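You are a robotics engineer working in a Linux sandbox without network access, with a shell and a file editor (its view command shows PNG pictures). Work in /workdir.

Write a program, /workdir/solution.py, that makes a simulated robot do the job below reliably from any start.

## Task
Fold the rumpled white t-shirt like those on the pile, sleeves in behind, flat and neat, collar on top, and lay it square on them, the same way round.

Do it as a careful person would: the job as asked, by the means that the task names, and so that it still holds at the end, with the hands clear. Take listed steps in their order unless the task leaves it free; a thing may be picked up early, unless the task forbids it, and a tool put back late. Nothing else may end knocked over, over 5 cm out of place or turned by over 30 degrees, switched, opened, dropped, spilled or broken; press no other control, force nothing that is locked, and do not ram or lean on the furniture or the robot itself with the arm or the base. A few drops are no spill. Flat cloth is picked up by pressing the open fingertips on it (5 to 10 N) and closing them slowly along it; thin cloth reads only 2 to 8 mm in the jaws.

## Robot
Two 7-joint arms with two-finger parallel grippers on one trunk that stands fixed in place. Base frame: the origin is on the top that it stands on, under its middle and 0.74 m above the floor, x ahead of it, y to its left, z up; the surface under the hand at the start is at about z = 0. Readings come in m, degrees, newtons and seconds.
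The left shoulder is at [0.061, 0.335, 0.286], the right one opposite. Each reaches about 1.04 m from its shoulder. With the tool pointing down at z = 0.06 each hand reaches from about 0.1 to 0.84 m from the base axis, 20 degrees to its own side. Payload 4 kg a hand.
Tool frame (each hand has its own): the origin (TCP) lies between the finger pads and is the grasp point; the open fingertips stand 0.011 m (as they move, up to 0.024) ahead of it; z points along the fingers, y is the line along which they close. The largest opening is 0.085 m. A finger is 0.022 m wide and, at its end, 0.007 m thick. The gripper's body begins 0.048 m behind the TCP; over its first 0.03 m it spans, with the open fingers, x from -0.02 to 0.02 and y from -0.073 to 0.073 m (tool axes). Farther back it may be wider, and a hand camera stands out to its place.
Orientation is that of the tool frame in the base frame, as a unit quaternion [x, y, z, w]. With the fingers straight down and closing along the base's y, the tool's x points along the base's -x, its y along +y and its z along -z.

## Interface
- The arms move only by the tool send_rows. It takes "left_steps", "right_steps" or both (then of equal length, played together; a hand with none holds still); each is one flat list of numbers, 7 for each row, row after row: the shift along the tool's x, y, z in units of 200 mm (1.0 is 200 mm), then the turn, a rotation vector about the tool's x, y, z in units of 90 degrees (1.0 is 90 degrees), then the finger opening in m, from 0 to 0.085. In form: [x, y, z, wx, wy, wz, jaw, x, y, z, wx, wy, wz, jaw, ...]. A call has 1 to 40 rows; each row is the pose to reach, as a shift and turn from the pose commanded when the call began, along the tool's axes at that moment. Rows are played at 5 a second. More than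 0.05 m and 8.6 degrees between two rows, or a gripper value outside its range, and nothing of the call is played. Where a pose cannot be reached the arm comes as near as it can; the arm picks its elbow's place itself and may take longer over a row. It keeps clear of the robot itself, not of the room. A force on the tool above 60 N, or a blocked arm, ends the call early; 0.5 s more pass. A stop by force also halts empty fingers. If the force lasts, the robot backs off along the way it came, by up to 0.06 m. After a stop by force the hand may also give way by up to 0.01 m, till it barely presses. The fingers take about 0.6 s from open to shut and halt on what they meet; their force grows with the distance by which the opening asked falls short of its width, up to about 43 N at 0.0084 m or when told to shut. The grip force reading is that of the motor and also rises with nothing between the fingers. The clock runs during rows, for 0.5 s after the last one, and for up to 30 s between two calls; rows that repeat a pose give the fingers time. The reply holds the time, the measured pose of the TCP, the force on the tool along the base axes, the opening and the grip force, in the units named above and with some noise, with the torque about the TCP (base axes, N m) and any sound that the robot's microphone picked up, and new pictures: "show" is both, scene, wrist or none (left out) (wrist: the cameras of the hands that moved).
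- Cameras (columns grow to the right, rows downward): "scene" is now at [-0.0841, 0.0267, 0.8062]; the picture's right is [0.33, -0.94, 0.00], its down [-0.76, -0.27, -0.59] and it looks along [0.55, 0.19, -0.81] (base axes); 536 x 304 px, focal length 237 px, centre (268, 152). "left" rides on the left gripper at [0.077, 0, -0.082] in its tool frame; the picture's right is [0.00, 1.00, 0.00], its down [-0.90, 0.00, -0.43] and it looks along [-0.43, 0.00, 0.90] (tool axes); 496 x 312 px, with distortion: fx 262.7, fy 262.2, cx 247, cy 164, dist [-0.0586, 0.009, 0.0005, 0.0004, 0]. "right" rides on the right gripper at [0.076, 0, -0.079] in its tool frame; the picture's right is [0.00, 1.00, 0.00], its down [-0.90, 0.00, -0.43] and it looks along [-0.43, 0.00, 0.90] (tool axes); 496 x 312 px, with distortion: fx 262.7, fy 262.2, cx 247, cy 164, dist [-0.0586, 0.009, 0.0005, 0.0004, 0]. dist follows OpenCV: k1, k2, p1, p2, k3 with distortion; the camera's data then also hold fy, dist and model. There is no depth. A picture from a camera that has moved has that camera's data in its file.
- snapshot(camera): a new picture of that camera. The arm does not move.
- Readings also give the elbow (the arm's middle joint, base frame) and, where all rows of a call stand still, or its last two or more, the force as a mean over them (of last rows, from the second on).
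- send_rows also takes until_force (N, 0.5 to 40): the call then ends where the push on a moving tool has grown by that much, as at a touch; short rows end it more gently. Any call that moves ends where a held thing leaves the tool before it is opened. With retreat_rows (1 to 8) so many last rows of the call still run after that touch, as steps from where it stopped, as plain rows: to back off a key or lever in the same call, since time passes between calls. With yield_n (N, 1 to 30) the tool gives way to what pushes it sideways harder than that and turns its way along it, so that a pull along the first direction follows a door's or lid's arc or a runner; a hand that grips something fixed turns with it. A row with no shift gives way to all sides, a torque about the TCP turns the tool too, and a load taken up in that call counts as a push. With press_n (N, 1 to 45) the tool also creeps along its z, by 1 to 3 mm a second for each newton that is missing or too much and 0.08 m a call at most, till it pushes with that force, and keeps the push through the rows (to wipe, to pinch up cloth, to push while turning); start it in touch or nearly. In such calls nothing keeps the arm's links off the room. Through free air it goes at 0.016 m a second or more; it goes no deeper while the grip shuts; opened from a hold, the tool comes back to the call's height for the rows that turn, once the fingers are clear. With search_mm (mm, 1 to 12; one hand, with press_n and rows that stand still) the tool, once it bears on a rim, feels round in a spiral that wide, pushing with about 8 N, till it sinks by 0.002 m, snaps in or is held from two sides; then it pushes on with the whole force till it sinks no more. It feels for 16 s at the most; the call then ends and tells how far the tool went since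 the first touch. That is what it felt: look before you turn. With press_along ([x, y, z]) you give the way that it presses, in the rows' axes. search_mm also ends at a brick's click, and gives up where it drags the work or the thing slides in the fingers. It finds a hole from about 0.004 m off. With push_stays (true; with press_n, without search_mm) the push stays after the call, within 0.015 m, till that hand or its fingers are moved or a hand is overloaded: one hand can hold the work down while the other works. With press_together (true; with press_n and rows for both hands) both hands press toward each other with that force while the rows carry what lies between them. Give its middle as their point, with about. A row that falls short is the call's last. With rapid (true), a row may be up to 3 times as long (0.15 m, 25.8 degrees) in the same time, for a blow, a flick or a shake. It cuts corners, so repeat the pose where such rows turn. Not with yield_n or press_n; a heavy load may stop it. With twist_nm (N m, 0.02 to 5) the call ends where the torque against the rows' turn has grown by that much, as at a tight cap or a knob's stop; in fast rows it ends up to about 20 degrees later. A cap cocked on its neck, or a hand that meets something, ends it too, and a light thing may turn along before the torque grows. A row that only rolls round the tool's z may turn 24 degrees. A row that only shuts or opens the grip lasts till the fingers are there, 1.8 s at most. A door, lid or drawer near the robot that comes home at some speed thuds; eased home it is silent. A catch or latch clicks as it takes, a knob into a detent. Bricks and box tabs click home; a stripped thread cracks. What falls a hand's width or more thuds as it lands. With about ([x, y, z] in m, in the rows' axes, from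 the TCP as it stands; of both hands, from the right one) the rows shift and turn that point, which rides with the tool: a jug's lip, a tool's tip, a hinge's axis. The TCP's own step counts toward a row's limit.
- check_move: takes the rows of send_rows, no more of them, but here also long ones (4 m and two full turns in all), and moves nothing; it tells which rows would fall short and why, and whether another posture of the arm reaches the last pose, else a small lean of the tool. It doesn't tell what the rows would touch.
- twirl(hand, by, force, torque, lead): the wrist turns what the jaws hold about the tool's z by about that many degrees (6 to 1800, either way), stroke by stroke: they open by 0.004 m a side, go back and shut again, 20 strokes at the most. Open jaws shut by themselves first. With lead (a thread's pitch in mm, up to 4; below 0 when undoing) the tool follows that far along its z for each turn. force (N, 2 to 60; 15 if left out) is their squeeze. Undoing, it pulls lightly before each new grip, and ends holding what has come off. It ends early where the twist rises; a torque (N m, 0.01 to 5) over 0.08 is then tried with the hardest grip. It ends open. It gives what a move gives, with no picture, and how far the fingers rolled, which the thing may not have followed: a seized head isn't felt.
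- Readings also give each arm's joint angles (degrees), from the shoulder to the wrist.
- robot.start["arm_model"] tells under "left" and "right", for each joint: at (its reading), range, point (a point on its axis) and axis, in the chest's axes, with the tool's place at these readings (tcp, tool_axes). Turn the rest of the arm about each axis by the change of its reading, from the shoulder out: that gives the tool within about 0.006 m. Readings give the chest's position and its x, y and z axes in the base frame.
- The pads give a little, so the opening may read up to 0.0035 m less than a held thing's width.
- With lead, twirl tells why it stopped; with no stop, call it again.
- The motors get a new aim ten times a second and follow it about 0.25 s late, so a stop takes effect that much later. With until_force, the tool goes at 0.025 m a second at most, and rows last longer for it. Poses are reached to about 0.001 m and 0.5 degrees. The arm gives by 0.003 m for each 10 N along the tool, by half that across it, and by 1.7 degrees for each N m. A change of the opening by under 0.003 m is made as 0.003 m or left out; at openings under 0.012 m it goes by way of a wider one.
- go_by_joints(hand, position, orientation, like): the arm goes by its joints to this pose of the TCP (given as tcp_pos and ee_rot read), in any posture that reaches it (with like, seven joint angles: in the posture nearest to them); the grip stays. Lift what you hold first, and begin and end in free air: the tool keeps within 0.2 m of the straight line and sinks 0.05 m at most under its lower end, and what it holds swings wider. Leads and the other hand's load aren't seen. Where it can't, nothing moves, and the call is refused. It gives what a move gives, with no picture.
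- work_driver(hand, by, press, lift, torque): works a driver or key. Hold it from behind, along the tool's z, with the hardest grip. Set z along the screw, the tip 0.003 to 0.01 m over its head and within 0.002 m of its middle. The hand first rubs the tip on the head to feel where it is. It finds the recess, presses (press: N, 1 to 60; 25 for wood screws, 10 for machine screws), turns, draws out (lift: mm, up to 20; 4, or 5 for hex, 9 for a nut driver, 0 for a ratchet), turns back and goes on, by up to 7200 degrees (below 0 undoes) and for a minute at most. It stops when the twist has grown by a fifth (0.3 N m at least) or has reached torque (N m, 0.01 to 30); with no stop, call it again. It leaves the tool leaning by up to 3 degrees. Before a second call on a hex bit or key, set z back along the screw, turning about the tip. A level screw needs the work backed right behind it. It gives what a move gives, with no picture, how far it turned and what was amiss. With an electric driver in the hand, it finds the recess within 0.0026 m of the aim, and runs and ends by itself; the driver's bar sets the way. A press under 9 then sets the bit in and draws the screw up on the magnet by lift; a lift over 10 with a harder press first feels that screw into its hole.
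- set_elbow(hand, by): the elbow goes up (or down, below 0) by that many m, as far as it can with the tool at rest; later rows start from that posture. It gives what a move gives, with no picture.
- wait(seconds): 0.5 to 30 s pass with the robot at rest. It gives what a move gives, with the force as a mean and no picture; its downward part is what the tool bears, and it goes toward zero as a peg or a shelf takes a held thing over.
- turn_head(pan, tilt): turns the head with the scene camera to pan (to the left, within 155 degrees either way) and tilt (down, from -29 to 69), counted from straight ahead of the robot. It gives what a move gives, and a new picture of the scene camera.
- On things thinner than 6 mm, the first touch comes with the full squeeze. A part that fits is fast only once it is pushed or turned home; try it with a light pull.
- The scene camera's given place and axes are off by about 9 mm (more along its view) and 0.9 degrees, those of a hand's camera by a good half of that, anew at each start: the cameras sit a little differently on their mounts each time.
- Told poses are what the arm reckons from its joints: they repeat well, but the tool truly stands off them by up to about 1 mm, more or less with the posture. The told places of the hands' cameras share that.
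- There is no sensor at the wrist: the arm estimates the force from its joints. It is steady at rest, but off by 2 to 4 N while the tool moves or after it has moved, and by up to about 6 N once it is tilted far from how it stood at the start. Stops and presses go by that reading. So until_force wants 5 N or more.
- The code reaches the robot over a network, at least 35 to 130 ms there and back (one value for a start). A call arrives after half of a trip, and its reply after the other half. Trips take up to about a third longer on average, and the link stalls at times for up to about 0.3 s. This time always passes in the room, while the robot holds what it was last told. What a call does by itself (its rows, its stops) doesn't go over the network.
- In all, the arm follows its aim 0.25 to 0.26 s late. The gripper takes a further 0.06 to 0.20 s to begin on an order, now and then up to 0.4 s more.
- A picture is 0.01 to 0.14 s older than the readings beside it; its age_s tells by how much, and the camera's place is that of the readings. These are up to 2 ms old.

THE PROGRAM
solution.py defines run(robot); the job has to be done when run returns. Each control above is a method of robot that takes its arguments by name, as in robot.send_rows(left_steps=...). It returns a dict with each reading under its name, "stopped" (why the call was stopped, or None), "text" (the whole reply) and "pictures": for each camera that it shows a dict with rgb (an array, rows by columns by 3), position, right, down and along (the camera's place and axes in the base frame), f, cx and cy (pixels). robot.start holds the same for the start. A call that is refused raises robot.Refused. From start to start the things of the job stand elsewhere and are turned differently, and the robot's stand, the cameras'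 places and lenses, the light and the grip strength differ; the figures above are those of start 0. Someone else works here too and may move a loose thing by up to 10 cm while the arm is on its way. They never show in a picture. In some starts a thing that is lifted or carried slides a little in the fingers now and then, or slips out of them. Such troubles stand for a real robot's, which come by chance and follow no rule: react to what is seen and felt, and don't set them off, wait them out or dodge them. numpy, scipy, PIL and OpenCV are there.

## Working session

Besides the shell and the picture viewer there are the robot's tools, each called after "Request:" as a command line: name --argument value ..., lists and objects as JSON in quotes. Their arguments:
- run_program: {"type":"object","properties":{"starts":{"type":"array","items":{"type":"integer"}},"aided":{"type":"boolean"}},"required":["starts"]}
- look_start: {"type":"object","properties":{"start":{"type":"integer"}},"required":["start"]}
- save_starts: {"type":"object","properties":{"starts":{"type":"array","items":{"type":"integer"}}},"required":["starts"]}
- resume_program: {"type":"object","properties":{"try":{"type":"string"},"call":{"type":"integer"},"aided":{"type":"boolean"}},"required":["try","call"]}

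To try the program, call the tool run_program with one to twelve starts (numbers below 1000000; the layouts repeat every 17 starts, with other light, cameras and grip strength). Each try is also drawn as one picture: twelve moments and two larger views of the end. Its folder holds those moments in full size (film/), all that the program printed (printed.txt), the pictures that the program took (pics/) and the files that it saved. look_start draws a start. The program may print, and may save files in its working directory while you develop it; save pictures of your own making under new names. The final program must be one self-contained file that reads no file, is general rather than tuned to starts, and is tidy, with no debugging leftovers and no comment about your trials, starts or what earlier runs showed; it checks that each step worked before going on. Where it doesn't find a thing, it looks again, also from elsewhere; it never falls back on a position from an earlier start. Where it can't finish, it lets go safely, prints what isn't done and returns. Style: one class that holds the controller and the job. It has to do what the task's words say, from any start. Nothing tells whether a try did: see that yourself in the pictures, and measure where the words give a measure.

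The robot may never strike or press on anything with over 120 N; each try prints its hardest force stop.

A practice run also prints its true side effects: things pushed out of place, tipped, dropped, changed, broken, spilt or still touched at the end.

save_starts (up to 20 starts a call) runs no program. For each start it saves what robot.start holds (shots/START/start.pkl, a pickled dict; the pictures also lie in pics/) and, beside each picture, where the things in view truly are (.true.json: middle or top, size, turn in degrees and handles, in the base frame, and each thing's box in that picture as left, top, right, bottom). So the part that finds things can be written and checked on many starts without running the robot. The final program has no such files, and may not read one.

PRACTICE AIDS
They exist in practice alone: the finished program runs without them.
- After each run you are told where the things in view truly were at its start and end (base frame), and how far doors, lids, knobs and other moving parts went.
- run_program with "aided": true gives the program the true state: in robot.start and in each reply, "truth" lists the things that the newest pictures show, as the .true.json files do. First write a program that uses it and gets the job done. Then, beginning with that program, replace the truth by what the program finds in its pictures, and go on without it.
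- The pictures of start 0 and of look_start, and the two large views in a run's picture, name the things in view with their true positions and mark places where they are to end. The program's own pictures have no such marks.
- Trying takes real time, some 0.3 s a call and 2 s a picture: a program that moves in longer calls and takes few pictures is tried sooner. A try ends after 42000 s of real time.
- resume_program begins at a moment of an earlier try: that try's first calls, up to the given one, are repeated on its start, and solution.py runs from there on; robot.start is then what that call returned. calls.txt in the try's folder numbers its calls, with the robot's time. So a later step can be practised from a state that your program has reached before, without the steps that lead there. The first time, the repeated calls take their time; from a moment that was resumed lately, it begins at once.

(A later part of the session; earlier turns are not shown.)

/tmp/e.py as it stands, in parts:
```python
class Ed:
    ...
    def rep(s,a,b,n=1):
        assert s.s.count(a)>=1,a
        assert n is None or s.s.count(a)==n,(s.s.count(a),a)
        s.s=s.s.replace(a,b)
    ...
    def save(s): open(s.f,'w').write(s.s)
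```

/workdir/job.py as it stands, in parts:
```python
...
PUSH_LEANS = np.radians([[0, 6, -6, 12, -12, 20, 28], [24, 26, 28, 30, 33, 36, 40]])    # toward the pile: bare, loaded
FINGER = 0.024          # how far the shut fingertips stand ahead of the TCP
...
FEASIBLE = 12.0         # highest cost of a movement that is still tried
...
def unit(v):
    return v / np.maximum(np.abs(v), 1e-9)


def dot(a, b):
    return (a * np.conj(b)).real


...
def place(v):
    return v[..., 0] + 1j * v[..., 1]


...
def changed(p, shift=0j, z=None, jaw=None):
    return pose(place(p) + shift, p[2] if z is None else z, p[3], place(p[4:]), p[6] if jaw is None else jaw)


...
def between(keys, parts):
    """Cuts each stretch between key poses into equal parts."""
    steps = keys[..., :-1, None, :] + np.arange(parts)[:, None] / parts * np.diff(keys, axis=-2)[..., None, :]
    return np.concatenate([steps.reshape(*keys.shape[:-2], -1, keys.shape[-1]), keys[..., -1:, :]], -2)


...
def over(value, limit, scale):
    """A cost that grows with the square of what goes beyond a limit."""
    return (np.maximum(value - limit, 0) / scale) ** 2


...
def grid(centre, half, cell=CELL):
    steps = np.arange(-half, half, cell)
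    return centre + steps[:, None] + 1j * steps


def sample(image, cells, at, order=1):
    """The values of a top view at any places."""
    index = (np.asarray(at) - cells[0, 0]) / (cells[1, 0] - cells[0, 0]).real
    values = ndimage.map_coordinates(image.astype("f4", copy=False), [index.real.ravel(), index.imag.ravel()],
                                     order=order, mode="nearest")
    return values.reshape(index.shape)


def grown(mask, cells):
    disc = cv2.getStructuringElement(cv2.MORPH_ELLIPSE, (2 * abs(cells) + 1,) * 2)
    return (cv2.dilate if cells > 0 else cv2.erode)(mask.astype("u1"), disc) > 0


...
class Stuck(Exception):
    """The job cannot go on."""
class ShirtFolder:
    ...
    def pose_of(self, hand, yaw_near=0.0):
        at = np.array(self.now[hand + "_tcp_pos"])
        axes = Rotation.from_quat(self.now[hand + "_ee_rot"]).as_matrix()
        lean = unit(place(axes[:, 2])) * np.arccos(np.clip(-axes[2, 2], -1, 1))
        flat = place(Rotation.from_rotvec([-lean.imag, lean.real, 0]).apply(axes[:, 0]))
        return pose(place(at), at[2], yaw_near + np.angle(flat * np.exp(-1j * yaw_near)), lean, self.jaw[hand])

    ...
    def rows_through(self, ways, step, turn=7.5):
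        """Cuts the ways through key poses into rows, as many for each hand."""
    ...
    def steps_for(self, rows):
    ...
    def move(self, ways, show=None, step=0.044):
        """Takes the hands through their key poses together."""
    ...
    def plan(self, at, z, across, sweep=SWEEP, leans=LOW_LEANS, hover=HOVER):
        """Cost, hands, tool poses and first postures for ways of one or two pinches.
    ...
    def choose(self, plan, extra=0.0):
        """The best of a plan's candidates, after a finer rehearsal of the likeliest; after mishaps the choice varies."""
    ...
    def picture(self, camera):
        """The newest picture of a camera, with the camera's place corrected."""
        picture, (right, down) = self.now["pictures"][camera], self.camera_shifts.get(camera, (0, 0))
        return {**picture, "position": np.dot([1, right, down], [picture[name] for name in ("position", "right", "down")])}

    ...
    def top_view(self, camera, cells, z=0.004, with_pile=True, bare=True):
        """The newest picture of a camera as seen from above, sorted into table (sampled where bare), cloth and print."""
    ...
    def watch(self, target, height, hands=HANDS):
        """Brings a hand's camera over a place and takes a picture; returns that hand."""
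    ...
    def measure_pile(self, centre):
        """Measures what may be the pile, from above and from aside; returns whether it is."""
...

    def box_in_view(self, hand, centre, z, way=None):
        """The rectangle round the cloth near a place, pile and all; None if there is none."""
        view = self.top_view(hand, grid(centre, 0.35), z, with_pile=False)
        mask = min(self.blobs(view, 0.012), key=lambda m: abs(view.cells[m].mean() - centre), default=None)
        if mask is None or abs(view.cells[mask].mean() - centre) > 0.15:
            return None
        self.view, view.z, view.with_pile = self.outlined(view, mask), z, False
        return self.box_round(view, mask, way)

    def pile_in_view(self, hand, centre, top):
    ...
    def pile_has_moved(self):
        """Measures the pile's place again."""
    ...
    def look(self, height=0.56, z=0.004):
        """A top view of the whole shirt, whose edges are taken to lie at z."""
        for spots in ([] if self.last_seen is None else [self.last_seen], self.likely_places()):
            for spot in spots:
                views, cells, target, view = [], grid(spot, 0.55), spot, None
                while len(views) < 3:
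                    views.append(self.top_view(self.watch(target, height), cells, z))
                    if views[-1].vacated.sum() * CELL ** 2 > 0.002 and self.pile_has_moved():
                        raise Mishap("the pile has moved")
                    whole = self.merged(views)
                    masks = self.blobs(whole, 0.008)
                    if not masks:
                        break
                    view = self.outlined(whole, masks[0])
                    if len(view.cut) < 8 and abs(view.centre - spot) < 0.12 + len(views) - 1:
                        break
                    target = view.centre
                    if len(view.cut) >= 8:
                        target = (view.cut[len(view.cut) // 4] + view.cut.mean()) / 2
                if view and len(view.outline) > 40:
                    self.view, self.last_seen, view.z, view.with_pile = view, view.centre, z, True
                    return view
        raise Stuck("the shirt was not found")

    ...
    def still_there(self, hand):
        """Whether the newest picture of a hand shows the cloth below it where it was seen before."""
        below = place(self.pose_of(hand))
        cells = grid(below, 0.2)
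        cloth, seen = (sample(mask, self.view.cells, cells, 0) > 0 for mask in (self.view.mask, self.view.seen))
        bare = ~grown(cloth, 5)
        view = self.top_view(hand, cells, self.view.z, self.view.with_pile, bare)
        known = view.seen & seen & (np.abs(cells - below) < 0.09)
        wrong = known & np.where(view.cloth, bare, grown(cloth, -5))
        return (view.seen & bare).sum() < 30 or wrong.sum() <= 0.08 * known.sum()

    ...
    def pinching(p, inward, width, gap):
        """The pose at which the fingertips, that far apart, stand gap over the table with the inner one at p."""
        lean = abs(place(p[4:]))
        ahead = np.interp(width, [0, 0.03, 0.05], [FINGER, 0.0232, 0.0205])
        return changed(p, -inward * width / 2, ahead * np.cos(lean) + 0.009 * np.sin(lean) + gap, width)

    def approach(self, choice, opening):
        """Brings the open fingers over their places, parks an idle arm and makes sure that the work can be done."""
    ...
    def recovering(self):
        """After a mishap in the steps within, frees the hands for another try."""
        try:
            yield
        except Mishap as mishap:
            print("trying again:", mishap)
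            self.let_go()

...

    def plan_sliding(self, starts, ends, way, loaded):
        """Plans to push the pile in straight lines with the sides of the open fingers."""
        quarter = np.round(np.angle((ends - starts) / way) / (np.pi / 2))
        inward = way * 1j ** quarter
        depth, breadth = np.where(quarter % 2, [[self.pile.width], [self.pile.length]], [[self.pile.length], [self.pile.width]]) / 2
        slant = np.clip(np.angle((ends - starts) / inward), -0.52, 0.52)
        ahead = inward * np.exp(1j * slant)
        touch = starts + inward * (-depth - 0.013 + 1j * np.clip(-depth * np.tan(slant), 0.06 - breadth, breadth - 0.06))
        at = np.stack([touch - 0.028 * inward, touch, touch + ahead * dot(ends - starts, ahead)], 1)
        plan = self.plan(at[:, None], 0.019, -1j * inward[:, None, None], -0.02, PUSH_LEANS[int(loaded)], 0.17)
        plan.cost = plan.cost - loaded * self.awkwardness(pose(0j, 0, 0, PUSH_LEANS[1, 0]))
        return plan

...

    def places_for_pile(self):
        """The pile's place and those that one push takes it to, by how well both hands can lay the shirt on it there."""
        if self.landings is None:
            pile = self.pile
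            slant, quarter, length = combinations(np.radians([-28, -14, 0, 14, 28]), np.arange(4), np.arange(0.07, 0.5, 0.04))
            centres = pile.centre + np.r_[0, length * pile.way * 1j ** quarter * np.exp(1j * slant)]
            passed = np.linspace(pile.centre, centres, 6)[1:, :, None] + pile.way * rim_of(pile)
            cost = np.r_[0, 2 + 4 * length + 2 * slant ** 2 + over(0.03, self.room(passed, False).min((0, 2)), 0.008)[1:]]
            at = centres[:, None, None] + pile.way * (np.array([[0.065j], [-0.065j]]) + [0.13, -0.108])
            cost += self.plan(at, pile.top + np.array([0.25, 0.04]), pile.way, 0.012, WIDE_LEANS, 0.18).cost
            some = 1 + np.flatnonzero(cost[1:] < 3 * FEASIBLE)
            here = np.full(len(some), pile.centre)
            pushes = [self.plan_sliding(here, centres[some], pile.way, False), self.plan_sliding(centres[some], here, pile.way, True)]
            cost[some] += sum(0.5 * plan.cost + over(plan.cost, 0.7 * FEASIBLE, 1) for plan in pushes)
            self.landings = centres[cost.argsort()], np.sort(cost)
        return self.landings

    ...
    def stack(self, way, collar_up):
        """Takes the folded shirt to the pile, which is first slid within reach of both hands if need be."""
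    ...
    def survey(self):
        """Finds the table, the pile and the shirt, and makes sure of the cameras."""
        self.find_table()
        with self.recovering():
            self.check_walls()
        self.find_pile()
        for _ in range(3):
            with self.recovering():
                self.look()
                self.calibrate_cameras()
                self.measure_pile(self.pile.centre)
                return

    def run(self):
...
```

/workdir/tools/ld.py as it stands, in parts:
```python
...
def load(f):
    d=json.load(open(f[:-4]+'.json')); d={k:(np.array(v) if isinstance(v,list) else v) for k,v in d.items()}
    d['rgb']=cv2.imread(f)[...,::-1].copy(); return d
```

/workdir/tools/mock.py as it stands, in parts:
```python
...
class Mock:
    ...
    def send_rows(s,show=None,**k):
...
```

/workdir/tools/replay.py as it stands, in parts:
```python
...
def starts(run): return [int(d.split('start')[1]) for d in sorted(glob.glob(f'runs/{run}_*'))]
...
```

```bash
cd /workdir; cat > tools/pushes.py <<'E'
import re,sys,glob,numpy as np,ast
run=sys.argv[1]
for d in sorted(glob.glob(f'runs/{run}_start*')):
    L=open(d+'/log.txt').read().splitlines()
    print('==',d, [l for l in L if l.startswith('pile (')][-1], [l[6:] for l in L if l.startswith('CALIB')])
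    last=None; pend=None
    for l in L:
        m=re.search(r'\[\(\[.*\)\]$',l)
        if l.startswith(('pilebox','box')) and m:
            T=ast.literal_eval(m.group(0)); 
            cur=(complex(*T[0][0][:2]),T[0][1]+90,complex(*T[-1][0][:2]),T[-1][1]+90)
            if pend and abs(cur[0]-last[0])>0.004:
                a,b,lean=pend
                way=np.exp(1j*np.radians(last[1])); ahead=(b-a)
                q=np.round(np.angle(ahead/way)/(np.pi/2)); inw=way*1j**q
                s=(a-last[0])/inw; e=(b-last[0])/inw; mv=(cur[0]-last[0])/inw; mv2=(cur[2]-last[2])/inw
                print('  q%d lean %s start(%.3f,%.3f) end(%.3f,%.3f) slant~%.0f moved top(%.3f,%.3f) bot(%.3f,%.3f) turn top %.0f bot %.0f  goal %s'%(q,lean,s.real,s.imag,e.real,e.imag,np.degrees(np.angle(ahead/inw)),mv.real,mv.imag,mv2.real,mv2.imag,cur[1]-last[1],cur[3]-last[3], '(%.3f,%.3f)'%(((goal-last[0])/inw).real,((goal-last[0])/inw).imag)))
                pend=None
            elif pend: print('  no move'); pend=None
            last=cur
        if l.startswith('SLIDE'):
            goal=complex(*map(float,re.findall(r'-> \((.*?),(.*?)\)',l)[0]))
        if l.startswith('PUSH'):
            p=re.findall(r"\('\((.*?),(.*?)\)', (-?\d+)\)",l)
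            pend=(complex(float(p[0][0]),float(p[0][1])),complex(float(p[1][0]),float(p[1][1])),p[0][2])
        if l.startswith('trying'): print('  ',l[:100])
E
python3 tools/pushes.py 018; grep -h "trying" runs/018_start*/printed.txt | sort | uniq -c; cat dev.py | head -150
```

```text
== runs/018_start224 pile (0.245,0.229) 1 0.219x0.184 top 0.037 ['left [-0.0041 -0.0031]', 'right [0.0099 0.0039]']
  q0 lean -6 start(-0.153,-0.032) end(-0.028,0.018) slant~22 moved top(0.100,0.032) bot(0.092,0.030) turn top -6 bot -3  goal (0.096,0.051)
  q-2 lean 24 start(-0.144,-0.047) end(-0.021,-0.001) slant~20 moved top(0.099,0.029) bot(0.100,0.032) turn top -6 bot -6  goal (0.098,0.044)
== runs/018_start68 pile (0.502,0.668) -45 0.212x0.183 top 0.043 ['left [0.0041 0.0072]', 'right [-0.0029  0.0048]']
  q0 lean 0 start(-0.147,0.035) end(0.081,-0.081) slant~-27 moved top(0.205,-0.100) bot(0.200,-0.095) turn top 5 bot 4  goal (0.198,-0.116)
  q2 lean 23 start(-0.133,0.065) end(0.082,-0.071) slant~-32 moved top(0.202,-0.097) bot(0.202,-0.096) turn top 16 bot 14  goal (0.197,-0.117)
  q1 lean 24 start(-0.126,0.071) end(-0.079,0.052) slant~-22 moved top(0.016,-0.016) bot(0.014,-0.011) turn top -2 bot -2  goal (0.017,-0.010)
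== runs/018_start69 pile (0.325,0.427) -40 0.222x0.188 top 0.043 ['left [ 0.0053 -0.0006]', 'right [-0.0012  0.0003]']
  q0 lean 11 start(-0.151,0.035) end(0.021,-0.006) slant~-13 moved top(0.147,-0.029) bot(0.136,-0.026) turn top 3 bot 3  goal (0.145,-0.036)
  q2 lean 24 start(-0.150,0.029) end(0.023,-0.010) slant~-13 moved top(0.146,-0.030) bot(0.143,-0.028) turn top 5 bot 5  goal (0.145,-0.040)
== runs/018_start70 pile (0.473,0.606) -43 0.221x0.186 top 0.039 ['left [-0.0001  0.005 ]', 'right [-0.0068  0.006 ]']
  q0 lean 0 start(-0.154,0.029) end(0.019,-0.009) slant~-12 moved top(0.143,-0.030) bot(0.137,-0.026) turn top 4 bot 3  goal (0.142,-0.037)
  q2 lean 24 start(-0.146,0.032) end(0.022,-0.009) slant~-14 moved top(0.144,-0.027) bot(0.143,-0.028) turn top 6 bot 7  goal (0.143,-0.040)
== runs/018_start72 pile (0.470,-0.281) -131 0.219x0.187 top 0.047 ['left [0.006  0.0016]', 'right [ 0.002  -0.0015]']
  q0 lean 0 start(-0.156,-0.025) end(-0.021,0.001) slant~11 moved top(0.103,0.014) bot(0.094,0.010) turn top -4 bot -4  goal (0.102,0.028)
   trying again: the cloth has moved
  no move
   trying again: the cloth has moved
  no move
   trying again: the cloth has moved
  no move
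   trying again: the cloth has moved
  no move
   trying again: the cloth has moved
  no move
   trying again: the cloth has moved
== runs/018_start73 pile (0.653,-0.371) -142 0.219x0.185 top 0.031 ['left [0.0039 0.0002]', 'right [ 0.0014 -0.0011]']
  q0 lean -6 start(-0.154,0.001) end(-0.017,0.002) slant~0 moved top(0.107,0.002) bot(0.102,0.002) turn top 1 bot 1  goal (0.106,0.002)
  q2 lean 24 start(-0.146,-0.001) end(-0.012,-0.002) slant~-0 moved top(0.114,0.003) bot(0.115,0.002) turn top 2 bot 2  goal (0.110,-0.002)
== runs/018_start75 pile (0.467,0.741) -44 0.219x0.185 top 0.045 ['left [0.009  0.0044]', 'right [-0.005   0.0045]']
  q0 lean 0 start(-0.151,0.033) end(0.151,-0.112) slant~-26 moved top(0.274,-0.121) bot(0.269,-0.119) turn top 4 bot 4  goal (0.274,-0.143)
  q2 lean 24 start(-0.145,0.065) end(0.146,-0.101) slant~-30 moved top(0.260,-0.094) bot(0.270,-0.090) turn top 42 bot 40  goal (0.266,-0.143)
== runs/018_start76 pile (0.580,-0.278) -139 0.219x0.185 top 0.033 ['left [ 0.0001 -0.0067]', 'right [-0.0019  0.0064]']
  q0 lean 0 start(-0.151,-0.028) end(-0.016,-0.000) slant~11 moved top(0.107,0.018) bot(0.101,0.017) turn top -4 bot -3  goal (0.106,0.026)
  q-2 lean 24 start(-0.146,-0.033) end(-0.014,-0.003) slant~12 moved top(0.107,0.022) bot(0.108,0.022) turn top -2 bot -2  goal (0.106,0.026)
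== runs/018_start77 pile (0.586,0.559) -38 0.221x0.186 top 0.027 ['left [-0.0047  0.0052]', 'right [0.0017 0.0004]']
  q-1 lean 0 start(-0.134,-0.054) end(-0.044,-0.020) slant~21 moved top(0.062,0.031) bot(0.064,0.030) turn top -2 bot -3  goal (0.061,0.030)
  q1 lean 24 start(-0.131,-0.054) end(-0.042,-0.017) slant~23 moved top(0.062,0.031) bot(0.063,0.031) turn top 1 bot 1  goal (0.061,0.036)
== runs/018_start80 pile (0.649,-0.343) -127 0.218x0.184 top 0.049 ['left [-0.0008 -0.0016]', 'right [-0.0001  0.0012]']
  q0 lean 0 start(-0.153,0.003) end(-0.014,0.001) slant~-1 moved top(0.108,-0.004) bot(0.103,-0.003) turn top -1 bot 0  goal (0.108,-0.001)
  q2 lean 23 start(-0.148,0.000) end(-0.012,-0.001) slant~-1 moved top(0.115,0.002) bot(0.116,0.002) turn top 3 bot 3  goal (0.110,-0.003)
== runs/018_start82 pile (0.559,0.580) -49 0.222x0.188 top 0.033 ['left [0.0024 0.0014]', 'right [-0.0059  0.0059]']
  q0 lean 0 start(-0.156,0.035) end(0.005,-0.036) slant~-24 moved top(0.130,-0.055) bot(0.122,-0.050) turn top 5 bot 4  goal (0.129,-0.068)
  q2 lean 24 start(-0.146,0.044) end(0.007,-0.023) slant~-24 moved top(0.130,-0.045) bot(0.124,-0.048) turn top 10 bot 9  goal (0.129,-0.067)
   trying again: the cloth has moved
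  no move
   trying again: the cloth has moved
  no move
   trying again: the cloth has moved
  no move
   trying again: the cloth has moved
  no move
   trying again: the cloth has moved
== runs/018_start83 pile (0.444,0.680) -38 0.220x0.186 top 0.029 ['left [0.0012 0.0001]', 'right [0.0006 0.0011]']
  q0 lean 0 start(-0.154,0.033) end(0.041,-0.058) slant~-25 moved top(0.168,-0.075) bot(0.158,-0.073) turn top 5 bot 3  goal (0.164,-0.091)
  q2 lean 24 start(-0.143,0.064) end(0.044,-0.044) slant~-30 moved top(0.161,-0.059) bot(0.167,-0.051) turn top 24 bot 24  goal (0.163,-0.088)
  q1 lean 24 start(-0.129,0.052) end(-0.072,0.034) slant~-17 moved top(0.026,-0.016) bot(0.021,-0.014) turn top -5 bot -3  goal (0.028,-0.010)
import sys,os,time,pickle,inspect,traceback
from job import *
import job
def draw(j,view,fit=None,dist=None,pts=(),half=0.33,txt='',centre=None):
    im=(view.rgb*(0.35+0.65*view.seen[...,None])).astype('u1')
    if fit is not None:
        loc=(view.cells-fit.origin)/fit.way
        d=dist(loc,*fit.rest); im[np.abs(d)<0.0013]=(255,0,0)
    for h in pts: im[np.abs(view.cells-h)<0.005]=(0,0,255)
    c=((view.centre if centre is None else centre)-view.cells[0,0])/CELL; n=int(half/CELL)
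    im=cv2.getRectSubPix(im,(2*n,2*n),(float(round(c.imag)),float(round(c.real))))[::-1,::-1].copy()
    cv2.putText(im,txt,(2,12),0,0.4,(255,255,0),1); return im
def c2(z): return f'({z.real:.3f},{z.imag:.3f})'
def deg(w): return int(round(np.degrees(np.angle(w))))
def callers(n=4):
    f=sys._getframe(1); out=[]
    while f and len(out)<n:
        if f.f_code.co_filename.endswith('job.py') and not f.f_code.co_name.startswith('<'): out.append(f.f_code.co_name)
        f=f.f_back
    return out
class Logged:
    def __init__(s,r,dev): s.r,s.dev,s.start,s.Refused,s.n=r,dev,r.start,r.Refused,0
    def __getattr__(s,name):
        def f(**k):
            t=time.time(); s.n+=1
            try: n=getattr(s.r,name)(**k)
            except s.Refused as e: print('  REFUSED',name,e,np.round(k.get('position',[]),2),np.round(k.get('like',[]))); raise
            if name=='check_move':
                if 'every row' not in n['text']: print('  CHECK',n['text'][:300])
                return n
            rows=max([len(v)//7 for a,v in k.items() if a.endswith('_steps')]+[0])
            l=f"[{s.n}] t={n['time_s']:.1f} real={time.time()-t:.0f} {name if name!='send_rows' else rows} {'<'.join(callers())}"+(f" STOP={n['stopped']}" if n['stopped'] else '')
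            for h in HANDS:
                if h+'_steps' in k or k.get('hand')==h:
                    l+=f"\n     {h[0]} {np.round(n[h+'_tcp_pos'],3).tolist()} F{n[h+'_contact_force']} w{n[h+'_grip_width']} g{n[h+'_grip_force']} q{np.round(n[h+'_joint angles']).astype(int).tolist()}"
                    if 'like' in k and np.abs(np.array(k['like'])-n[h+'_joint angles']).max()>5: l+=f" UNLIKE {np.round(k['like']).astype(int).tolist()}"
            for x in n['text'].split('\n'):
                if 'reach' in x or 'sound' in x.lower() or 'left the' in x: l+='\n   !! '+x
            print(l); s.last=n
            if s.dev.budget and n['time_s']>s.dev.budget or time.time()-s.dev.t0>s.dev.real_budget: raise TimeoutError
            return n
        return f
class Dev(ShirtFolder):
    dry=False; strict=False; mock=False; fake=None; budget=None; real_budget=1e9; shape='D'; face=1; pic=0; save=True
    def __init__(s,robot):
        s.t0=time.time(); super().__init__(Logged(robot,s)); s.costs=[]
    def keep(s,tag,im):
        s.pic+=1
        if s.save: cv2.imwrite(f'v{s.pic:02d}_{tag}.png',im[...,::-1])
    def truth(s):
        for t in s.now.get('truth') or []:
            if 'white' in t['name']: print('   TRUE',{k:v for k,v in t.items() if k not in('name','box')})
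    def find_table(s):
        super().find_table(); print('edges',[(deg(n),round(float(d),3),bool(w)) for n,d,w in s.edges])
    def refine_edges(s,*a):
        old=list(s.edges); super().refine_edges(*a)
        if any(abs(x[1]-y[1])>0.004 for x,y in zip(old,s.edges)): print('edges',[(deg(n),round(float(d),3),bool(w)) for n,d,w in s.edges])
    def box_in_view(s,*a):
        b=super().box_in_view(*a); who=callers(2)
        print('box' if s.loaded else 'pilebox',who,b and f'{c2(b.centre)} {deg(b.way)} {b.length:.3f}x{b.width:.3f} z {a[2]:.3f} fill {b.fill:.2f}',[(t['centre'],t['yaw']) for t in s.now.get('truth') or [] if 'yaw' in t])
        if b and s.loaded and s.save and not s.dry:
            s.truth(); s.dump(); s.shoot('on'); s.keep('load',draw(s,s.view,SimpleNamespace(origin=0,way=1,rest=[]),lambda at:box_distance(at,s.pile),half=0.2))
        return b
    def measure_pile(s,c):
        r=super().measure_pile(c); b=s.pile
        if r: print(f'pile {c2(b.centre)} {deg(b.way)} {b.length:.3f}x{b.width:.3f} top {b.top:.3f}')
        return r
    def calibrate(s,h,t):
        super().calibrate(h,t); print('CALIB',h,np.round(s.camera_shifts.get(h,[9]),4))
    def dump(s):
        v=s.view; pickle.dump((v.cells[0,0],v.rgb.astype('u1'),np.packbits(v.mask),np.packbits(v.seen),np.packbits(v.ink),np.packbits(v.free)),open(f'look{s.robot.n:03d}.pkl','wb'))
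    def slide_pile(s,goal,way):
        print('SLIDE',c2(s.pile.centre),'->',c2(goal),'loaded',s.loaded); super().slide_pile(goal,way)
    def approach(s,ch,o):
        if o>0.08: print('PUSH',ch.hands,f'cost {ch.cost:.1f}',[(c2(place(p)),int(np.degrees(dot(place(p[4:]),1j*ch.inward[0])))) for p in ch.poses[0][[1,3]]])
        super().approach(ch,o)
    def overhang(s):
        r=super().overhang(); print('OVERHANG',np.round(r,3).tolist()); return r
    def packet(s,*a):
        b=super().packet(*a); s.last_packet=b; return b
    def plan_carrying(s,p,centre,way,level):
        s.carry_args=(centre,np.broadcast_to(way,len(centre)),level); return super().plan_carrying(p,centre,way,level)
    def square_up(s,p):
        try: super().square_up(p)
        except Misshapen as f:
            if s.strict: raise
            print('NOT SQUARE',f)
    def run(s):
        super().run()
        if s.loaded and not s.dry: s.inspect()
    def look(s,*a):
        v=super().look(*a); print('LOOK',c2(v.centre),f'area {v.mask.sum()*CELL**2:.3f} cut {len(v.cut)}'); s.truth(); s.view=v
        if s.save and not s.dry: s.dump()
        return v
    def flaws(s,v,sh):
        r=super().flaws(v,sh); t=f'flat m{sh.match:.2f} e{sh.miss*1e3:.1f} '+' '.join(f'{k[:3]}{x:.1f}' for k,x in r.items()); print(t,c2(sh.origin),deg(sh.way))
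        if 'shape' not in r: s.keep('flat',draw(s,v,sh,s.pattern_distance,txt=t))
        return r
    def recognise(s,v):
        s.fit=f=super().recognise(v); print(f'crease m{f.match:.2f} e{f.miss*1e3:.1f}',np.round(f.rest,2)); return f
    def plan_laying(s,v,pairs,wanted):
        f=s.fit; t=' '.join(p.name+('-up' if dot(p.front,p.inward)>0 else '-down') for p in pairs); print('pairs',t)
        if pairs: s.keep('pair',draw(s,v,f,lambda at,a,d:s.creased_distance(at,np.exp(1j*a),d),[h for p in pairs for h in p.held],txt=f'm{f.match:.2f} '+t))
        s.pairs=pairs; r=super().plan_laying(v,pairs,wanted)
        if r: print('laid by',r.name,'drag',r.drag,'cost',r.cost.round(1),'best folding place cost',s.folding_places[2].min().round(2))
        return r
    def refit(s,v,sh,side):
        f=super().refit(v,sh,side); t=f'sides {f.reach[1]:.3f} {f.reach[-1]:.3f} m{f.match:.2f} {deg(f.way/sh.way)} {c2((f.origin-sh.origin)/sh.way)}'; print(t,c2(f.origin))
        s.keep('side',draw(s,v,f,lambda at,a:np.max([s.pattern_distance(at),at.imag-f.reach[1],-at.imag-f.reach[-1]],axis=0),txt=t)); return f
    def box_round(s,v,m,*a):
        b=super().box_round(v,m,*a); who=callers(1)[0]
        if who in('packet',):
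            t=f'{b.length:.3f}x{b.width:.3f} fill {b.fill:.2f}'; print('packet',t,c2(b.centre),deg(b.way))
            s.keep(who,draw(s,v,SimpleNamespace(origin=0,way=1,rest=[]),lambda at:box_distance(at,b),txt=t,centre=b.centre))
        return b
    def inspect(s):
        s.pile_has_moved(); c=s.pile.centre; h=min(HANDS,key=lambda h:abs(place(s.pose_of(h))-c)); out=unit(c-BASE[h])
        for i,(off,z) in enumerate(((0,0.3),(0.2j,0.3),(-0.2j,0.3))):
            with s.recovering():
                if s.room(c+off*out,False)>-0.15: s.watch(c+off*out,z,[h]); s.shoot(f'side{i}')
        with s.recovering():
            e=pose(c-out*0.3,0.17,np.angle(out),out*np.radians(72),0.085); q=s.follow(h,s.posture(h,e),np.array([e,e]))[-1]
            if s.strain(h,q,e)[0]<6: s.travel({h:q,OTHER[h]:s.parking(OTHER[h],q[None],c)[0]}); s.move({h:[s.pose_of(h)]},'wrist'); s.shoot('low')
            s.watch(c,0.42,[h])
    def shoot(s,tag):
        for h in s.now['pictures']: p=s.picture(h); s.keep('end_'+tag,np.asarray(p['rgb'])); pickle.dump((p,vars(s.pile)),open(f'v{s.pic:02d}_end_{tag}.pkl','wb'))
    def top_view(s,cam,cells,*a,**k):
        v=super().top_view(cam,cells,*a,**k)
        if s.dry and s.fake and cam!='scene' and not {'find_pile','measure_pile','box_in_view','check_walls','calibrate'}&set(callers()):
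            v.cloth,v.ink=s.fake(cells); v.rgb[v.cloth]=220
        return v
    def holds(s,h):
        return (s.jaw[h]==0) if s.dry else super().holds(h)
    def still_there(s,*a):
        r=super().still_there(*a)
        if not r: print('   not there!')
        return r or s.dry
    def audit(s,Q):
        n=max(len(q) for q in Q.values()); Q={h:Q[h] if h in Q else np.tile(s.joints(h),(n,1)) for h in HANDS}
        (a,A),(b,B)=(s.strain(h,Q[h]) for h in HANDS); c=s.clash(A[:,None],B[:,None])[:,0,0]
        if max(a.max(),b.max(),c.max())>1.5:
            print(f'   audit {callers(3)}: left {a.max():.1f}@{a.argmax()} right {b.max():.1f}@{b.argmax()} clash {c.max():.1f}@{c.argmax()} of {len(a)}')
        s.costs.append(max(a.max(),b.max(),c.max()))
    def route(s,goals):
        moves=super().route(goals); keep=s.now; s.now=dict(keep)
        for h,q in moves:
            s.audit({h:np.linspace(s.joints(h),q,25)}); s.now[h+'_joint angles']=np.degrees(q)
        s.now=keep; return moves
    def move(s,ways,show=None,step=0.044):
        rows=s.rows_through(ways,0.044); s.audit({h:s.follow(h,s.joints(h),r) for h,r in rows.items()})
```

```bash
cd /workdir; cat tools/e.py; sed -n 150,230p dev.py; cat tools/mock.py; grep -c . view/mockall.txt; grep "^==" view/mockall.txt
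```

```text
class Ed:
    def __init__(s,f): s.f=f; s.s=open(f).read()
    def rep(s,a,b,n=1):
        assert s.s.count(a)>=1,a
        assert n is None or s.s.count(a)==n,(s.s.count(a),a)
        s.s=s.s.replace(a,b)
    def between(s,a,b,new):
        i=s.s.index(a); j=s.s.index(b,i); s.s=s.s[:i]+new+s.s[j:]
    def save(s): open(s.f,'w').write(s.s)
        rows=s.rows_through(ways,0.044); s.audit({h:s.follow(h,s.joints(h),r) for h,r in rows.items()})
        if s.dry and not s.mock and 'slide_pile' not in callers():
            ways={h:[changed(p,z=max(p[2],0.1)) for p in w] for h,w in ways.items()}
        super().move(ways,show,step)
    def handle(s,ch,*a,**k):
        who=callers(1)[0].replace('spread_out','lay_face_down'); s.chosen=ch
        print('HANDLE',who,f'cost {ch.cost:.1f} total {ch.total:.1f}',{str(h):[c2(place(w[0])),int(np.degrees(abs(place(w[1][4:])))),c2(place(w[-3])),int(np.degrees(w[-1][3]-w[0][3])),int(np.degrees(abs(place(w[-3][4:]))))] for h,w in zip(ch.hands,ch.poses)})
        if who in('draw_out','open_up'): s.keep(who,draw(s,s.view,pts=place(ch.poses[:,0]),txt=f'{who} c{ch.cost:.1f}'))
        super().handle(ch,*a,**k); s.faked=(who,ch)
        if not s.dry: return
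        ends=place(ch.poses[:,-3]); go=unit(np.mean(ends-place(ch.poses[:,-4])))
        ink=lambda l:(np.abs(l-0.27)<0.05)
        if who=='draw_out':
            g=ends[0]+0.03*go; s.fake=lambda at:((lambda l:(l.real>0)&(l.real<0.48)&(np.abs(l.imag)<np.minimum(np.minimum(l.real,0.48-l.real)*0.9+0.015,0.07)))((at-(g-0.48*go))/go),at.real>9)
        elif who=='open_up':
            A,B=(0.29+0.22j,0.02-0.135j) if s.shape=='D' else (0.30+0.21j,0.30-0.21j)
            n=1j*unit(A-B); n=n if (n.real<0)==(s.shape=='D') else -n; off=dot(A-MIDDLE,n)+0.01
            w=go/n; o=ends.mean()-w*(A+B)/2
            s.fake=lambda at:(s.creased_distance((at-o)/w,n,off)<0,ink((at-o)/w-(0.03 if s.shape=='D' else -0.04))&(s.face>0))
        elif who=='lay_face_down':
            sh=any(p.name=='shoulders' and abs(p.held.mean()-place(ch.poses[:,0]).mean())<0.01 for p in s.pairs)
            w=go if sh else -go; o=ends.mean()-w*(0.389-BITE if sh else BITE); s.lim={1:1,-1:1}; s.span=[-1,1]; s.o,s.w=o,w
            s.fake=lambda at:((lambda l:(s.pattern_distance(l)<0)&(l.imag<s.lim[1])&(-l.imag<s.lim[-1])&(l.real>s.span[0])&(l.real<s.span[1]))((at-o)/w),at.real>9)
        elif who in('fold_sides','fold_in_half'):
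            d=go/s.w
            if abs(d.imag)>0.7: s.lim[-int(np.sign(d.imag))]=0.093
            else: s.span=[0.205,1] if d.real>0 else [-1,0.215]
        elif who=='carry':
            c,w,level=s.carry_args; b=SimpleNamespace(centre=c[ch.index],way=w[ch.index],length=0.22,width=0.185)
            s.fake=lambda at:(box_distance(at,b)<0,at.real>9)
def main(robot,cls=Dev,**kw):
    sys.stdout=open('log.txt','w',buffering=1); print(kw)
    d=cls(robot); d.__dict__.update(kw)
    try: d.run(); print('END')
    except TimeoutError: print('BUDGET')
    except Exception: print(traceback.format_exc())
    return d
import sys,pickle,time,json,io,contextlib; sys.path[:0]=['/workdir','/workdir/tools']
from dev import *
class Refused(Exception): pass
class Mock:
    Refused=Refused
    def __init__(s,k):
        s.start=pickle.load(open(f'shots/{k}/start.pkl','rb')); s.s=dict(s.start); s.active=0
    def reply(s,show=()):
        d=dict(s.s); d['pictures']={}
        for h in show:
            R=Rotation.from_quat(d[h+'_ee_rot']); p=dict(s.start['pictures'][h])
            p.update(rgb=np.zeros((312,496,3),'u1')+np.array([200,166,125],'u1'),position=d[h+'_tcp_pos']+R.apply([0.077,0,-0.082]),right=R.apply([0,1,0]),down=R.apply([-0.902,0,-0.4315]),along=R.apply([-0.4315,0,0.902])); d['pictures'][h]=p
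        return d
    def setq(s,h,q):
        P,_,T=s.dev.chain(h,q); s.s[h+'_joint angles']=np.degrees(q); s.s[h+'_tcp_pos']=P[7]; s.s[h+'_ee_rot']=Rotation.from_matrix(T).as_quat(); s.s[h+'_elbow']=P[3]
    def go_by_joints(s,hand,position,orientation,like):
        s.s['time_s']+=1+np.abs(np.array(like)-s.s[hand+'_joint angles']).max()/21.5; s.setq(hand,np.radians(like)); return s.reply()
    def check_move(s,**k):
        assert all(len(v)<=280 for v in k.values()); return {'text':'every row is in reach'}
    def send_rows(s,show=None,**k):
        hs=[]
        for h in HANDS:
            if h+'_steps' not in k: continue
            r=np.array(k[h+'_steps']).reshape(-1,7); hs.append(h); assert 1<=len(r)<=40
            R=Rotation.from_quat(s.s[h+'_ee_rot']); P=np.vstack([np.zeros(3),r[:,:3]*0.2]); Q=Rotation.from_rotvec(np.vstack([np.zeros(3),r[:,3:6]*np.pi/2]))
            assert np.linalg.norm(np.diff(P,axis=0),axis=1).max()<0.05 and np.degrees((Q[:-1].inv()*Q[1:]).magnitude()).max()<8.6,'row too long'
            assert r[:,6].min()>=0 and r[:,6].max()<=0.085
            p0=np.array(s.s[h+'_tcp_pos'])
            ps=[ShirtFolder.pose_of(SimpleNamespace(now={h+'_tcp_pos':p0+R.apply(a),h+'_ee_rot':(R*q).as_quat()},jaw={h:0}),h) for a,q in zip(P[1:],Q[1:])]
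            s.setq(h,s.dev.follow(h,np.radians(s.s[h+'_joint angles']),np.array(ps+ps[-1:]*2))[-1])
            s.s[h+'_grip_width']=r[-1,6]; s.s[h+'_grip_force']=30
        s.s['time_s']+=len(r)*0.2+0.6
        if any(np.array(v)[6::7].min()==0 for v in k.values()): s.active+=len(r)*0.2+0.6
        return s.reply(hs if show else ())
class M(Dev):
    dry=mock=True; save=False
    fault=0
    def survey(s): pass
    def box_in_view(s,hand,centre,z,way=None):
        cells=grid(centre,0.35); m=box_distance(cells,s.pile)<0
        if s.fault and 'overhang' in callers(): m|=box_distance(cells-0.02j*s.pile.way,s.pile)<0; s.fault-=1
        v=SimpleNamespace(cells=cells,seen=m|True,free=m|True,z=z,with_pile=False,rgb=np.zeros(m.shape+(3,))); s.view=s.outlined(v,m); s.piles.append(SimpleNamespace(**vars(s.pile)))
        return s.box_round(v,m,way)
def setup(k,**kw):
    r=Mock(k); d=M(r); r.dev=d; d.__dict__.update(kw); L=pickle.load(open('tools/layouts.pkl','rb'))[k]
    d.edges=list(L['edges']); d.pile=SimpleNamespace(**L['pile']); c=L['heap']; d.last_seen=c; d.piles=[]; d.strict=True
    d.fake=lambda at:((np.abs((at-c).real)<0.09)&(np.abs((at-c).imag)<0.1),at.real>9); return r,d
def plot(d,k,shapes):
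    cells=grid(0.35,0.75,0.005); im=np.zeros(cells.shape+(3,),'u1')+60; im[d.room(cells)>0]=(200,166,125)
    for f,col in shapes:
        m=f(cells)[0]; im[m&~grown(m,-1)]=col
    for b in d.piles:
        m=box_distance(cells,b)<0; im[m&~grown(m,-1)]=(255,255,255)
    im=im[::-1,::-1].copy(); cv2.putText(im,k,(2,12),0,0.45,(255,255,0),1); return im
if __name__=='__main__':
    T=[]; ks=[int(x) for x in sys.argv[1].split(',')]
    for k in ks:
        for shape,face in eval(sys.argv[2]):
            r,d=setup(k,shape=shape,face=face,**(eval(sys.argv[3]) if len(sys.argv)>3 else {})); shapes=[]; orig=d.look
            def look(*a):
                f=d.fake; m=f(grid(0.35,0.75,0.005)); shapes.append((lambda c,m=m:m,[(0,0,0),(0,0,255),(255,0,0),(0,120,0),(0,120,0),(0,120,0)][min(len(shapes),5)])); return orig(*a)
            d.look=look; t=time.time(); b=io.StringIO()
            with contextlib.redirect_stdout(b):
                try: d.run()
                except Exception: print('TRACE',traceback.format_exc())
            open(f'view/mock{k}{shape}{face}.txt','w').write(b.getvalue())
            print('costs',__import__('re').findall(r'(?:HANDLE \w*?|)(\w{4}) (?:\S+ |)cost ([\d.]+)','\n'.join(l for l in b.getvalue().split('\n') if l[:4] in('HAND','PUSH')))); print(f'== {k} {shape} {face} cpu {time.time()-t:.0f} sim {r.s["time_s"]:.0f} active {r.active:.0f} carries {b.getvalue().count("HANDLE")} max {max(d.costs):.1f}')
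            for l in b.getvalue().split('\n'):
                if any(x in l for x in ('again','over:','not done')) or ('audit' in l and max(float(x.split('@')[0].split()[-1]) for x in __import__('re').findall(r' [\d.]+@',l))>7): print('  ',l)
            if 'TRACE' in b.getvalue(): print('\n'.join(b.getvalue().split('TRACE')[1].split('\n')[-9:])); sys.exit()
            T.append(plot(d,f'{k} {shape} {face}',shapes[:3]+shapes[-1:]))
    while len(T)%6: T.append(T[0]*0)
    cv2.imwrite(f'view/m{ks[0]}.png',np.vstack([np.hstack(T[i:i+6]) for i in range(0,len(T),6)])[...,::-1])
13
== 0 D 1 cpu 48 sim 364 active 76 carries 8 max 12.0
== 0 Y -1 cpu 57 sim 358 active 75 carries 8 max 8.3
```

```bash
cd /workdir; cp job.py old_job4.py; cat > /tmp/ed.py <<'E'
import sys; sys.path.insert(0,'tools')
from e import Ed
e=Ed('job.py')
e.between('    def plan_sliding(','    def places_for_pile(','''    def plan_sliding(self, starts, ends, loaded, turn=0.0):
        """Plans to push the pile in straight lines with the sides of the open fingers, turning it a little on the way."""
        pile = self.pile
        quarter = np.round(np.angle((ends - starts) / pile.way) / (np.pi / 2))
        inward, depth = pile.way * 1j ** quarter, np.where(quarter % 2, pile.width, pile.length) / 2
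        slant = np.clip(np.angle((ends - starts) / inward) - turn / 2, -0.5, 0.5)
        ahead, aside = inward * np.exp(1j * (slant + turn / 2)), np.clip(-depth * np.tan(slant), -0.028, 0.028)
        touch = inward * (1j * aside - depth - 0.013)
        at = np.stack([touch - 0.028 * inward, touch, touch * np.exp(1j * turn) + ahead * dot(ends - starts, ahead)], 1)
        bulge = -2.6 * aside        # the pile's sides are rounded, so off their middle they slant
        across = -1j * (inward * np.exp(1j * bulge))[:, None] * np.exp(1j * turn * np.array([0, 0, 1]))
        return self.plan((starts[:, None] + at)[:, None], 0.019, across[:, None], -0.02, PUSH_LEANS[int(loaded)], 0.17)

    def slide_pile(self, goal, way):
        """Pushes the pile straight toward a place with its sides along a way, and looks where it has come to."""
        self.pile_has_moved()
        pile = self.pile
        turn = np.clip(np.angle(way / pile.way), *np.array([-1, 1]) * (0.08 + 1.5 * abs(goal - pile.centre)))
        choice = self.choose(self.plan_sliding(np.array([pile.centre]), np.array([goal]), self.loaded, turn))
        self.approach(choice, 0.085)
        hand, (_, behind, touch, end, back, lifted) = choice.hands[0], (changed(p, jaw=0.085) for p in choice.poses[0])
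        self.move({hand: [behind]})
        self.home = self.home or SimpleNamespace(**vars(pile))
        try:
            self.move({hand: [touch, end, end]}, step=0.02)
        finally:
            pile.centre += place(self.pose_of(hand) - touch)
            self.folding_places = self.landings = None
        self.move({hand: [back, lifted]})
        self.doubt = 0.0
        self.pile_has_moved()

    def return_pile(self):
        """Slides the pile back to where it stood, in short pushes; if it ends up turned, it goes off and back again."""
        home, pile = self.home, self.pile
        if not home:
            return
        away = unit(pile.centre - home.centre)
        for tries in range(10):
            off, turned = home.centre - pile.centre, abs(np.angle(pile.way / home.way))
            if abs(off) < 0.02 + 0.002 * tries and turned < 0.2 + 0.025 * tries:
                self.home = None
                return
            with self.recovering():
                step = off / np.ceil(abs(off) / 0.18) if abs(off) > 0.02 else 0.06 * away
                self.slide_pile(pile.centre + step, home.way)
        raise Stuck("the pile could not be put back in its place")

''')
e.rep('''            pushes = [self.plan_sliding(here, centres[some], pile.way, False), self.plan_sliding(centres[some], here, pile.way, True)]
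            cost[some] += sum(0.5 * plan.cost + over(plan.cost, 0.7 * FEASIBLE, 1) for plan in pushes)
''','''            pushes = self.plan_sliding(here, centres[some], False), self.plan_sliding(centres[some], here, True)
            cost[some] += sum(0.5 * plan.cost + over(plan.cost, 0.7 * FEASIBLE, 1) for plan in pushes)
''')
e.rep('cost = np.r_[0, 2 + 4 * length + 2 * slant ** 2','cost = np.r_[0, 1.2 + 4 * length + 3 * slant ** 2')
e.between('        below = place(self.pose_of(hand))\n        cells = grid(below, 0.2)','        known = view.seen & seen','''        below, eye = place(self.pose_of(hand)), self.picture(hand)["position"]
        cells = grid(below, 0.2)
        sights = cells + (cells - place(eye)) * np.linspace(0, self.view.z, 5)[:, None, None] / (eye[2] - self.view.z)
        cloth, seen = (sample(mask, self.view.cells, sights, 0) > 0 for mask in (self.view.mask, self.view.seen))
        bare, cloth, seen = ~grown(cloth.any(0), 5), cloth[0], seen.all(0)
        view = self.top_view(hand, cells, self.view.z, self.view.with_pile, bare)
''')
e.rep('''    def box_in_view(self, hand''','''    def feel_pile(self):
        """Touches the top of the pile to make sure of its height."""
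        heights = self.pile.top + FINGER + np.array([0.025, -0.025])
        across = np.exp(1j * np.radians([0, 45, 90, 135]))[:, None, None]
        choice = self.choose(self.plan(self.pile.centre, heights, across, 0.0, hover=0.17))
        self.approach(choice, 0.0)
        hand, (hover, above, below) = choice.hands[0], choice.poses[0, :3]
        self.move({hand: [above]})
        self.now = self.robot.send_rows(until_force=6, **self.steps_for(self.rows_through({hand: [below]}, 0.002)))
        touched, felt = self.now["stopped"], self.pose_of(hand)
        self.move({hand: [above, hover]})
        if touched and felt[2] < above[2] - 0.005:
            self.pile.top = felt[2] - self.pinching(felt, 0, 0, 0)[2]

    def box_in_view(self, hand''')
e.rep('''                self.measure_pile(self.pile.centre)
                return
''','''                self.pile_has_moved()
                self.feel_pile()
                self.pile = self.pile_in_view(self.watch(self.pile.centre, 0.42), self.pile.centre, self.pile.top) or self.pile
                return
''')
e.save()
e=Ed('dev.py')
e.rep('''    def calibrate(s,h,t):''','''    def feel_pile(s):
        t=s.pile.top; super().feel_pile(); print(f'FELT {t:.3f} -> {s.pile.top:.4f}')
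    def calibrate(s,h,t):''')
e.save()
E
python3 /tmp/ed.py; (python3 tools/mock.py 0,1,2,3,4,5,6,7,8 "[('D',1)]" > view/mockA.txt 2>&1 &) ; timeout 570 python3 tools/mock.py 9,10,11,12,13,14,15,16 "[('D',1)]" > view/mockB.txt 2>&1; cat view/mockB.txt | cut -c1-250
```

```text
costs [('_out', '0.3'), ('n_up', '3.8'), ('down', '4.2'), ('down', '1.3'), ('ides', '0.1'), ('ides', '0.2'), ('half', '1.6'), ('PUSH', '0.0'), ('arry', '1.9'), ('PUSH', '1.6'), ('PUSH', '1.6')]
== 9 D 1 cpu 58 sim 374 active 76 carries 8 max 10.9
      audit ['go', 'pinch', 'handle']: left 0.0@0 right 10.9@1 clash 0.0@0 of 10
costs [('_out', '1.8'), ('n_up', '18.9'), ('n_up', '19.2'), ('n_up', '19.9'), ('_out', '1.8'), ('n_up', '18.9'), ('n_up', '19.0'), ('n_up', '19.0'), ('_out', '2.0'), ('n_up', '18.4'), ('n_up', '18.0'), ('n_up', '18.0'), ('_out', '5.1'), ('n_up', '17.
== 10 D 1 cpu 115 sim 402 active 69 carries 24 max 3.2
   trying again: the arms cannot do that there
   trying again: the arms cannot do that there
   trying again: the arms cannot do that there
   trying again: the arms cannot do that there
   trying again: the arms cannot do that there
   trying again: the arms cannot do that there
   trying again: the arms cannot do that there
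   trying again: the arms cannot do that there
   trying again: the arms cannot do that there
   trying again: the arms cannot do that there
   trying again: the arms cannot do that there
   trying again: the arms cannot do that there
   trying again: the arms cannot do that there
   trying again: the arms cannot do that there
   trying again: the arms cannot do that there
   trying again: the arms cannot do that there
   trying again: the arms cannot do that there
   trying again: the arms cannot do that there
   not done: the shirt could not be spread out flat
costs [('_out', '0.3'), ('n_up', '2.3'), ('down', '1.3'), ('down', '1.2'), ('ides', '0.1'), ('ides', '0.2'), ('half', '1.6'), ('PUSH', '0.0'), ('arry', '2.0'), ('PUSH', '1.6')]
== 11 D 1 cpu 47 sim 353 active 75 carries 8 max 6.5
costs [('_out', '0.3'), ('n_up', '0.1'), ('down', '0.9'), ('down', '2.1'), ('ides', '0.0'), ('ides', '1.3'), ('half', '9.3'), ('PUSH', '0.1'), ('arry', '9.6'), ('PUSH', '1.6')]
== 12 D 1 cpu 49 sim 311 active 74 carries 8 max 4.4
costs [('_out', '0.3'), ('n_up', '8.1'), ('down', '7.7'), ('down', '5.2'), ('ides', '0.3'), ('ides', '0.5'), ('half', '3.0'), ('PUSH', '0.0'), ('arry', '3.3'), ('PUSH', '1.7'), ('PUSH', '1.6')]
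== 13 D 1 cpu 46 sim 360 active 78 carries 8 max 9.2
      audit ['go', 'pinch', 'handle']: left 0.1@3 right 7.7@4 clash 0.0@0 of 10
      audit ['handle', 'open_up', 'spread_out']: left 0.0@0 right 9.2@14 clash 0.0@0 of 36
      audit ['handle', 'spread_out', 'run']: left 0.0@17 right 8.5@14 clash 0.0@0 of 48
      audit ['travel', 'shoot_from', 'watch']: left 8.7@24 right 0.9@0 clash 0.0@0 of 25
      audit ['shoot_from', 'watch', 'look']: left 8.7@0 right 0.9@0 clash 0.0@0 of 1
      audit ['travel', 'approach', 'handle']: left 8.7@0 right 0.9@0 clash 0.0@0 of 25
costs [('_out', '0.3'), ('n_up', '7.6'), ('down', '8.5'), ('down', '5.7'), ('ides', '0.5'), ('ides', '0.3'), ('half', '1.5'), ('PUSH', '0.0'), ('arry', '1.9'), ('PUSH', '1.6'), ('PUSH', '2.7')]
== 14 D 1 cpu 54 sim 426 active 79 carries 8 max 9.6
      audit ['handle', 'open_up', 'spread_out']: left 0.7@35 right 9.4@11 clash 0.0@0 of 39
      audit ['handle', 'spread_out', 'run']: left 0.6@0 right 9.6@47 clash 0.0@0 of 50
costs [('_out', '0.3'), ('n_up', '8.3'), ('down', '7.9'), ('down', '6.6'), ('ides', '0.3'), ('ides', '0.5'), ('half', '1.8'), ('PUSH', '0.0'), ('arry', '3.1'), ('PUSH', '1.7'), ('PUSH', '1.6')]
== 15 D 1 cpu 56 sim 381 active 80 carries 8 max 11.1
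      audit ['go', 'pinch', 'handle']: left 0.1@3 right 7.7@4 clash 0.0@0 of 10
      audit ['handle', 'open_up', 'spread_out']: left 0.0@0 right 9.6@14 clash 0.0@0 of 36
      audit ['handle', 'spread_out', 'run']: left 0.0@17 right 9.1@3 clash 0.0@0 of 48
      audit ['travel', 'shoot_from', 'watch']: left 11.1@24 right 1.5@0 clash 0.0@0 of 25
      audit ['shoot_from', 'watch', 'look']: left 11.1@0 right 1.5@0 clash 0.0@0 of 1
      audit ['travel', 'approach', 'handle']: left 11.1@0 right 1.5@0 clash 0.0@0 of 25
costs [('_out', '3.4'), ('n_up', '8.4'), ('down', '8.6'), ('down', '3.4'), ('ides', '4.5'), ('ides', '2.2'), ('half', '2.7'), ('arry', '2.0')]
== 16 D 1 cpu 48 sim 318 active 75 carries 8 max 15.7
      audit ['handle', 'open_up', 'spread_out']: left 0.6@31 right 8.4@32 clash 0.5@4 of 34
      audit ['handle', 'spread_out', 'run']: left 7.2@24 right 0.0@0 clash 0.2@35 of 39
      audit ['travel', 'shoot_from', 'watch']: left 0.0@0 right 15.7@24 clash 0.0@0 of 25
      audit ['travel', 'shoot_from', 'watch']: left 0.0@0 right 15.7@0 clash 0.0@0 of 25
      audit ['shoot_from', 'watch', 'look']: left 0.0@0 right 15.7@0 clash 0.0@0 of 1
      audit ['travel', 'approach', 'handle']: left 0.0@0 right 15.7@0 clash 0.0@0 of 25
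      audit ['travel', 'approach', 'handle']: left 0.0@0 right 15.7@0 clash 0.0@0 of 25
```

```bash
cd /workdir; sleep 60; cut -c1-250 view/mockA.txt | grep -v audit | uniq -c; grep -E "HANDLE" view/mock10D1.txt | head -5; python3 -c "
import pickle,numpy as np
L=pickle.load(open('tools/layouts.pkl','rb'))
for k in (4,10,16,7): print(k,[(int(np.degrees(np.angle(n))),round(float(d),2),bool(w)) for n,d,w in L[k]['edges']],np.round(L[k]['pile']['centre'],2),np.round(L[k]['heap'],2))"
```

```text
HANDLE draw_out cost 1.8 total 0.9 {'right': ['(0.244,-0.205)', 21, '(0.273,-0.387)', -17, 21]}
HANDLE open_up cost 18.9 total 122.8 {'right': ['(0.272,-0.380)', 21, '(0.326,-0.367)', 52, 10], 'left': ['(0.168,0.015)', 10, '(-0.051,-0.210)', 52, 0]}
HANDLE open_up cost 19.2 total 123.2 {'right': ['(0.271,-0.381)', 21, '(0.551,-0.068)', 30, 0], 'left': ['(0.169,0.015)', 0, '(0.262,0.221)', 30, 20]}
HANDLE open_up cost 19.9 total 123.1 {'right': ['(0.271,-0.381)', 21, '(0.551,-0.068)', 30, 0], 'left': ['(0.169,0.015)', 0, '(0.262,0.221)', 30, 21]}
HANDLE draw_out cost 1.8 total -3.6 {'right': ['(0.273,-0.385)', 21, '(0.273,-0.387)', 21, 21]}
4 [(46, 0.37, False), (136, 1.03, True), (-134, 0.42, True), (-44, 0.7, False)] (0.47-0.28j) (0.17-0.14j)
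10 [(46, 0.36, False), (136, 1.08, True), (-134, 0.45, True), (-44, 0.7, False)] (0.48-0.26j) (0.18-0.14j)
16 [(46, 0.37, False), (136, 1.05, True), (-134, 0.44, True), (-44, 0.46, False)] (0.52-0.25j) (0.21-0.09j)
7 [(45, 1.03, False), (135, 0.36, False), (-135, 0.71, True), (-45, 0.42, True)] (0.47+0.74j) (0.34+0.49j)
```

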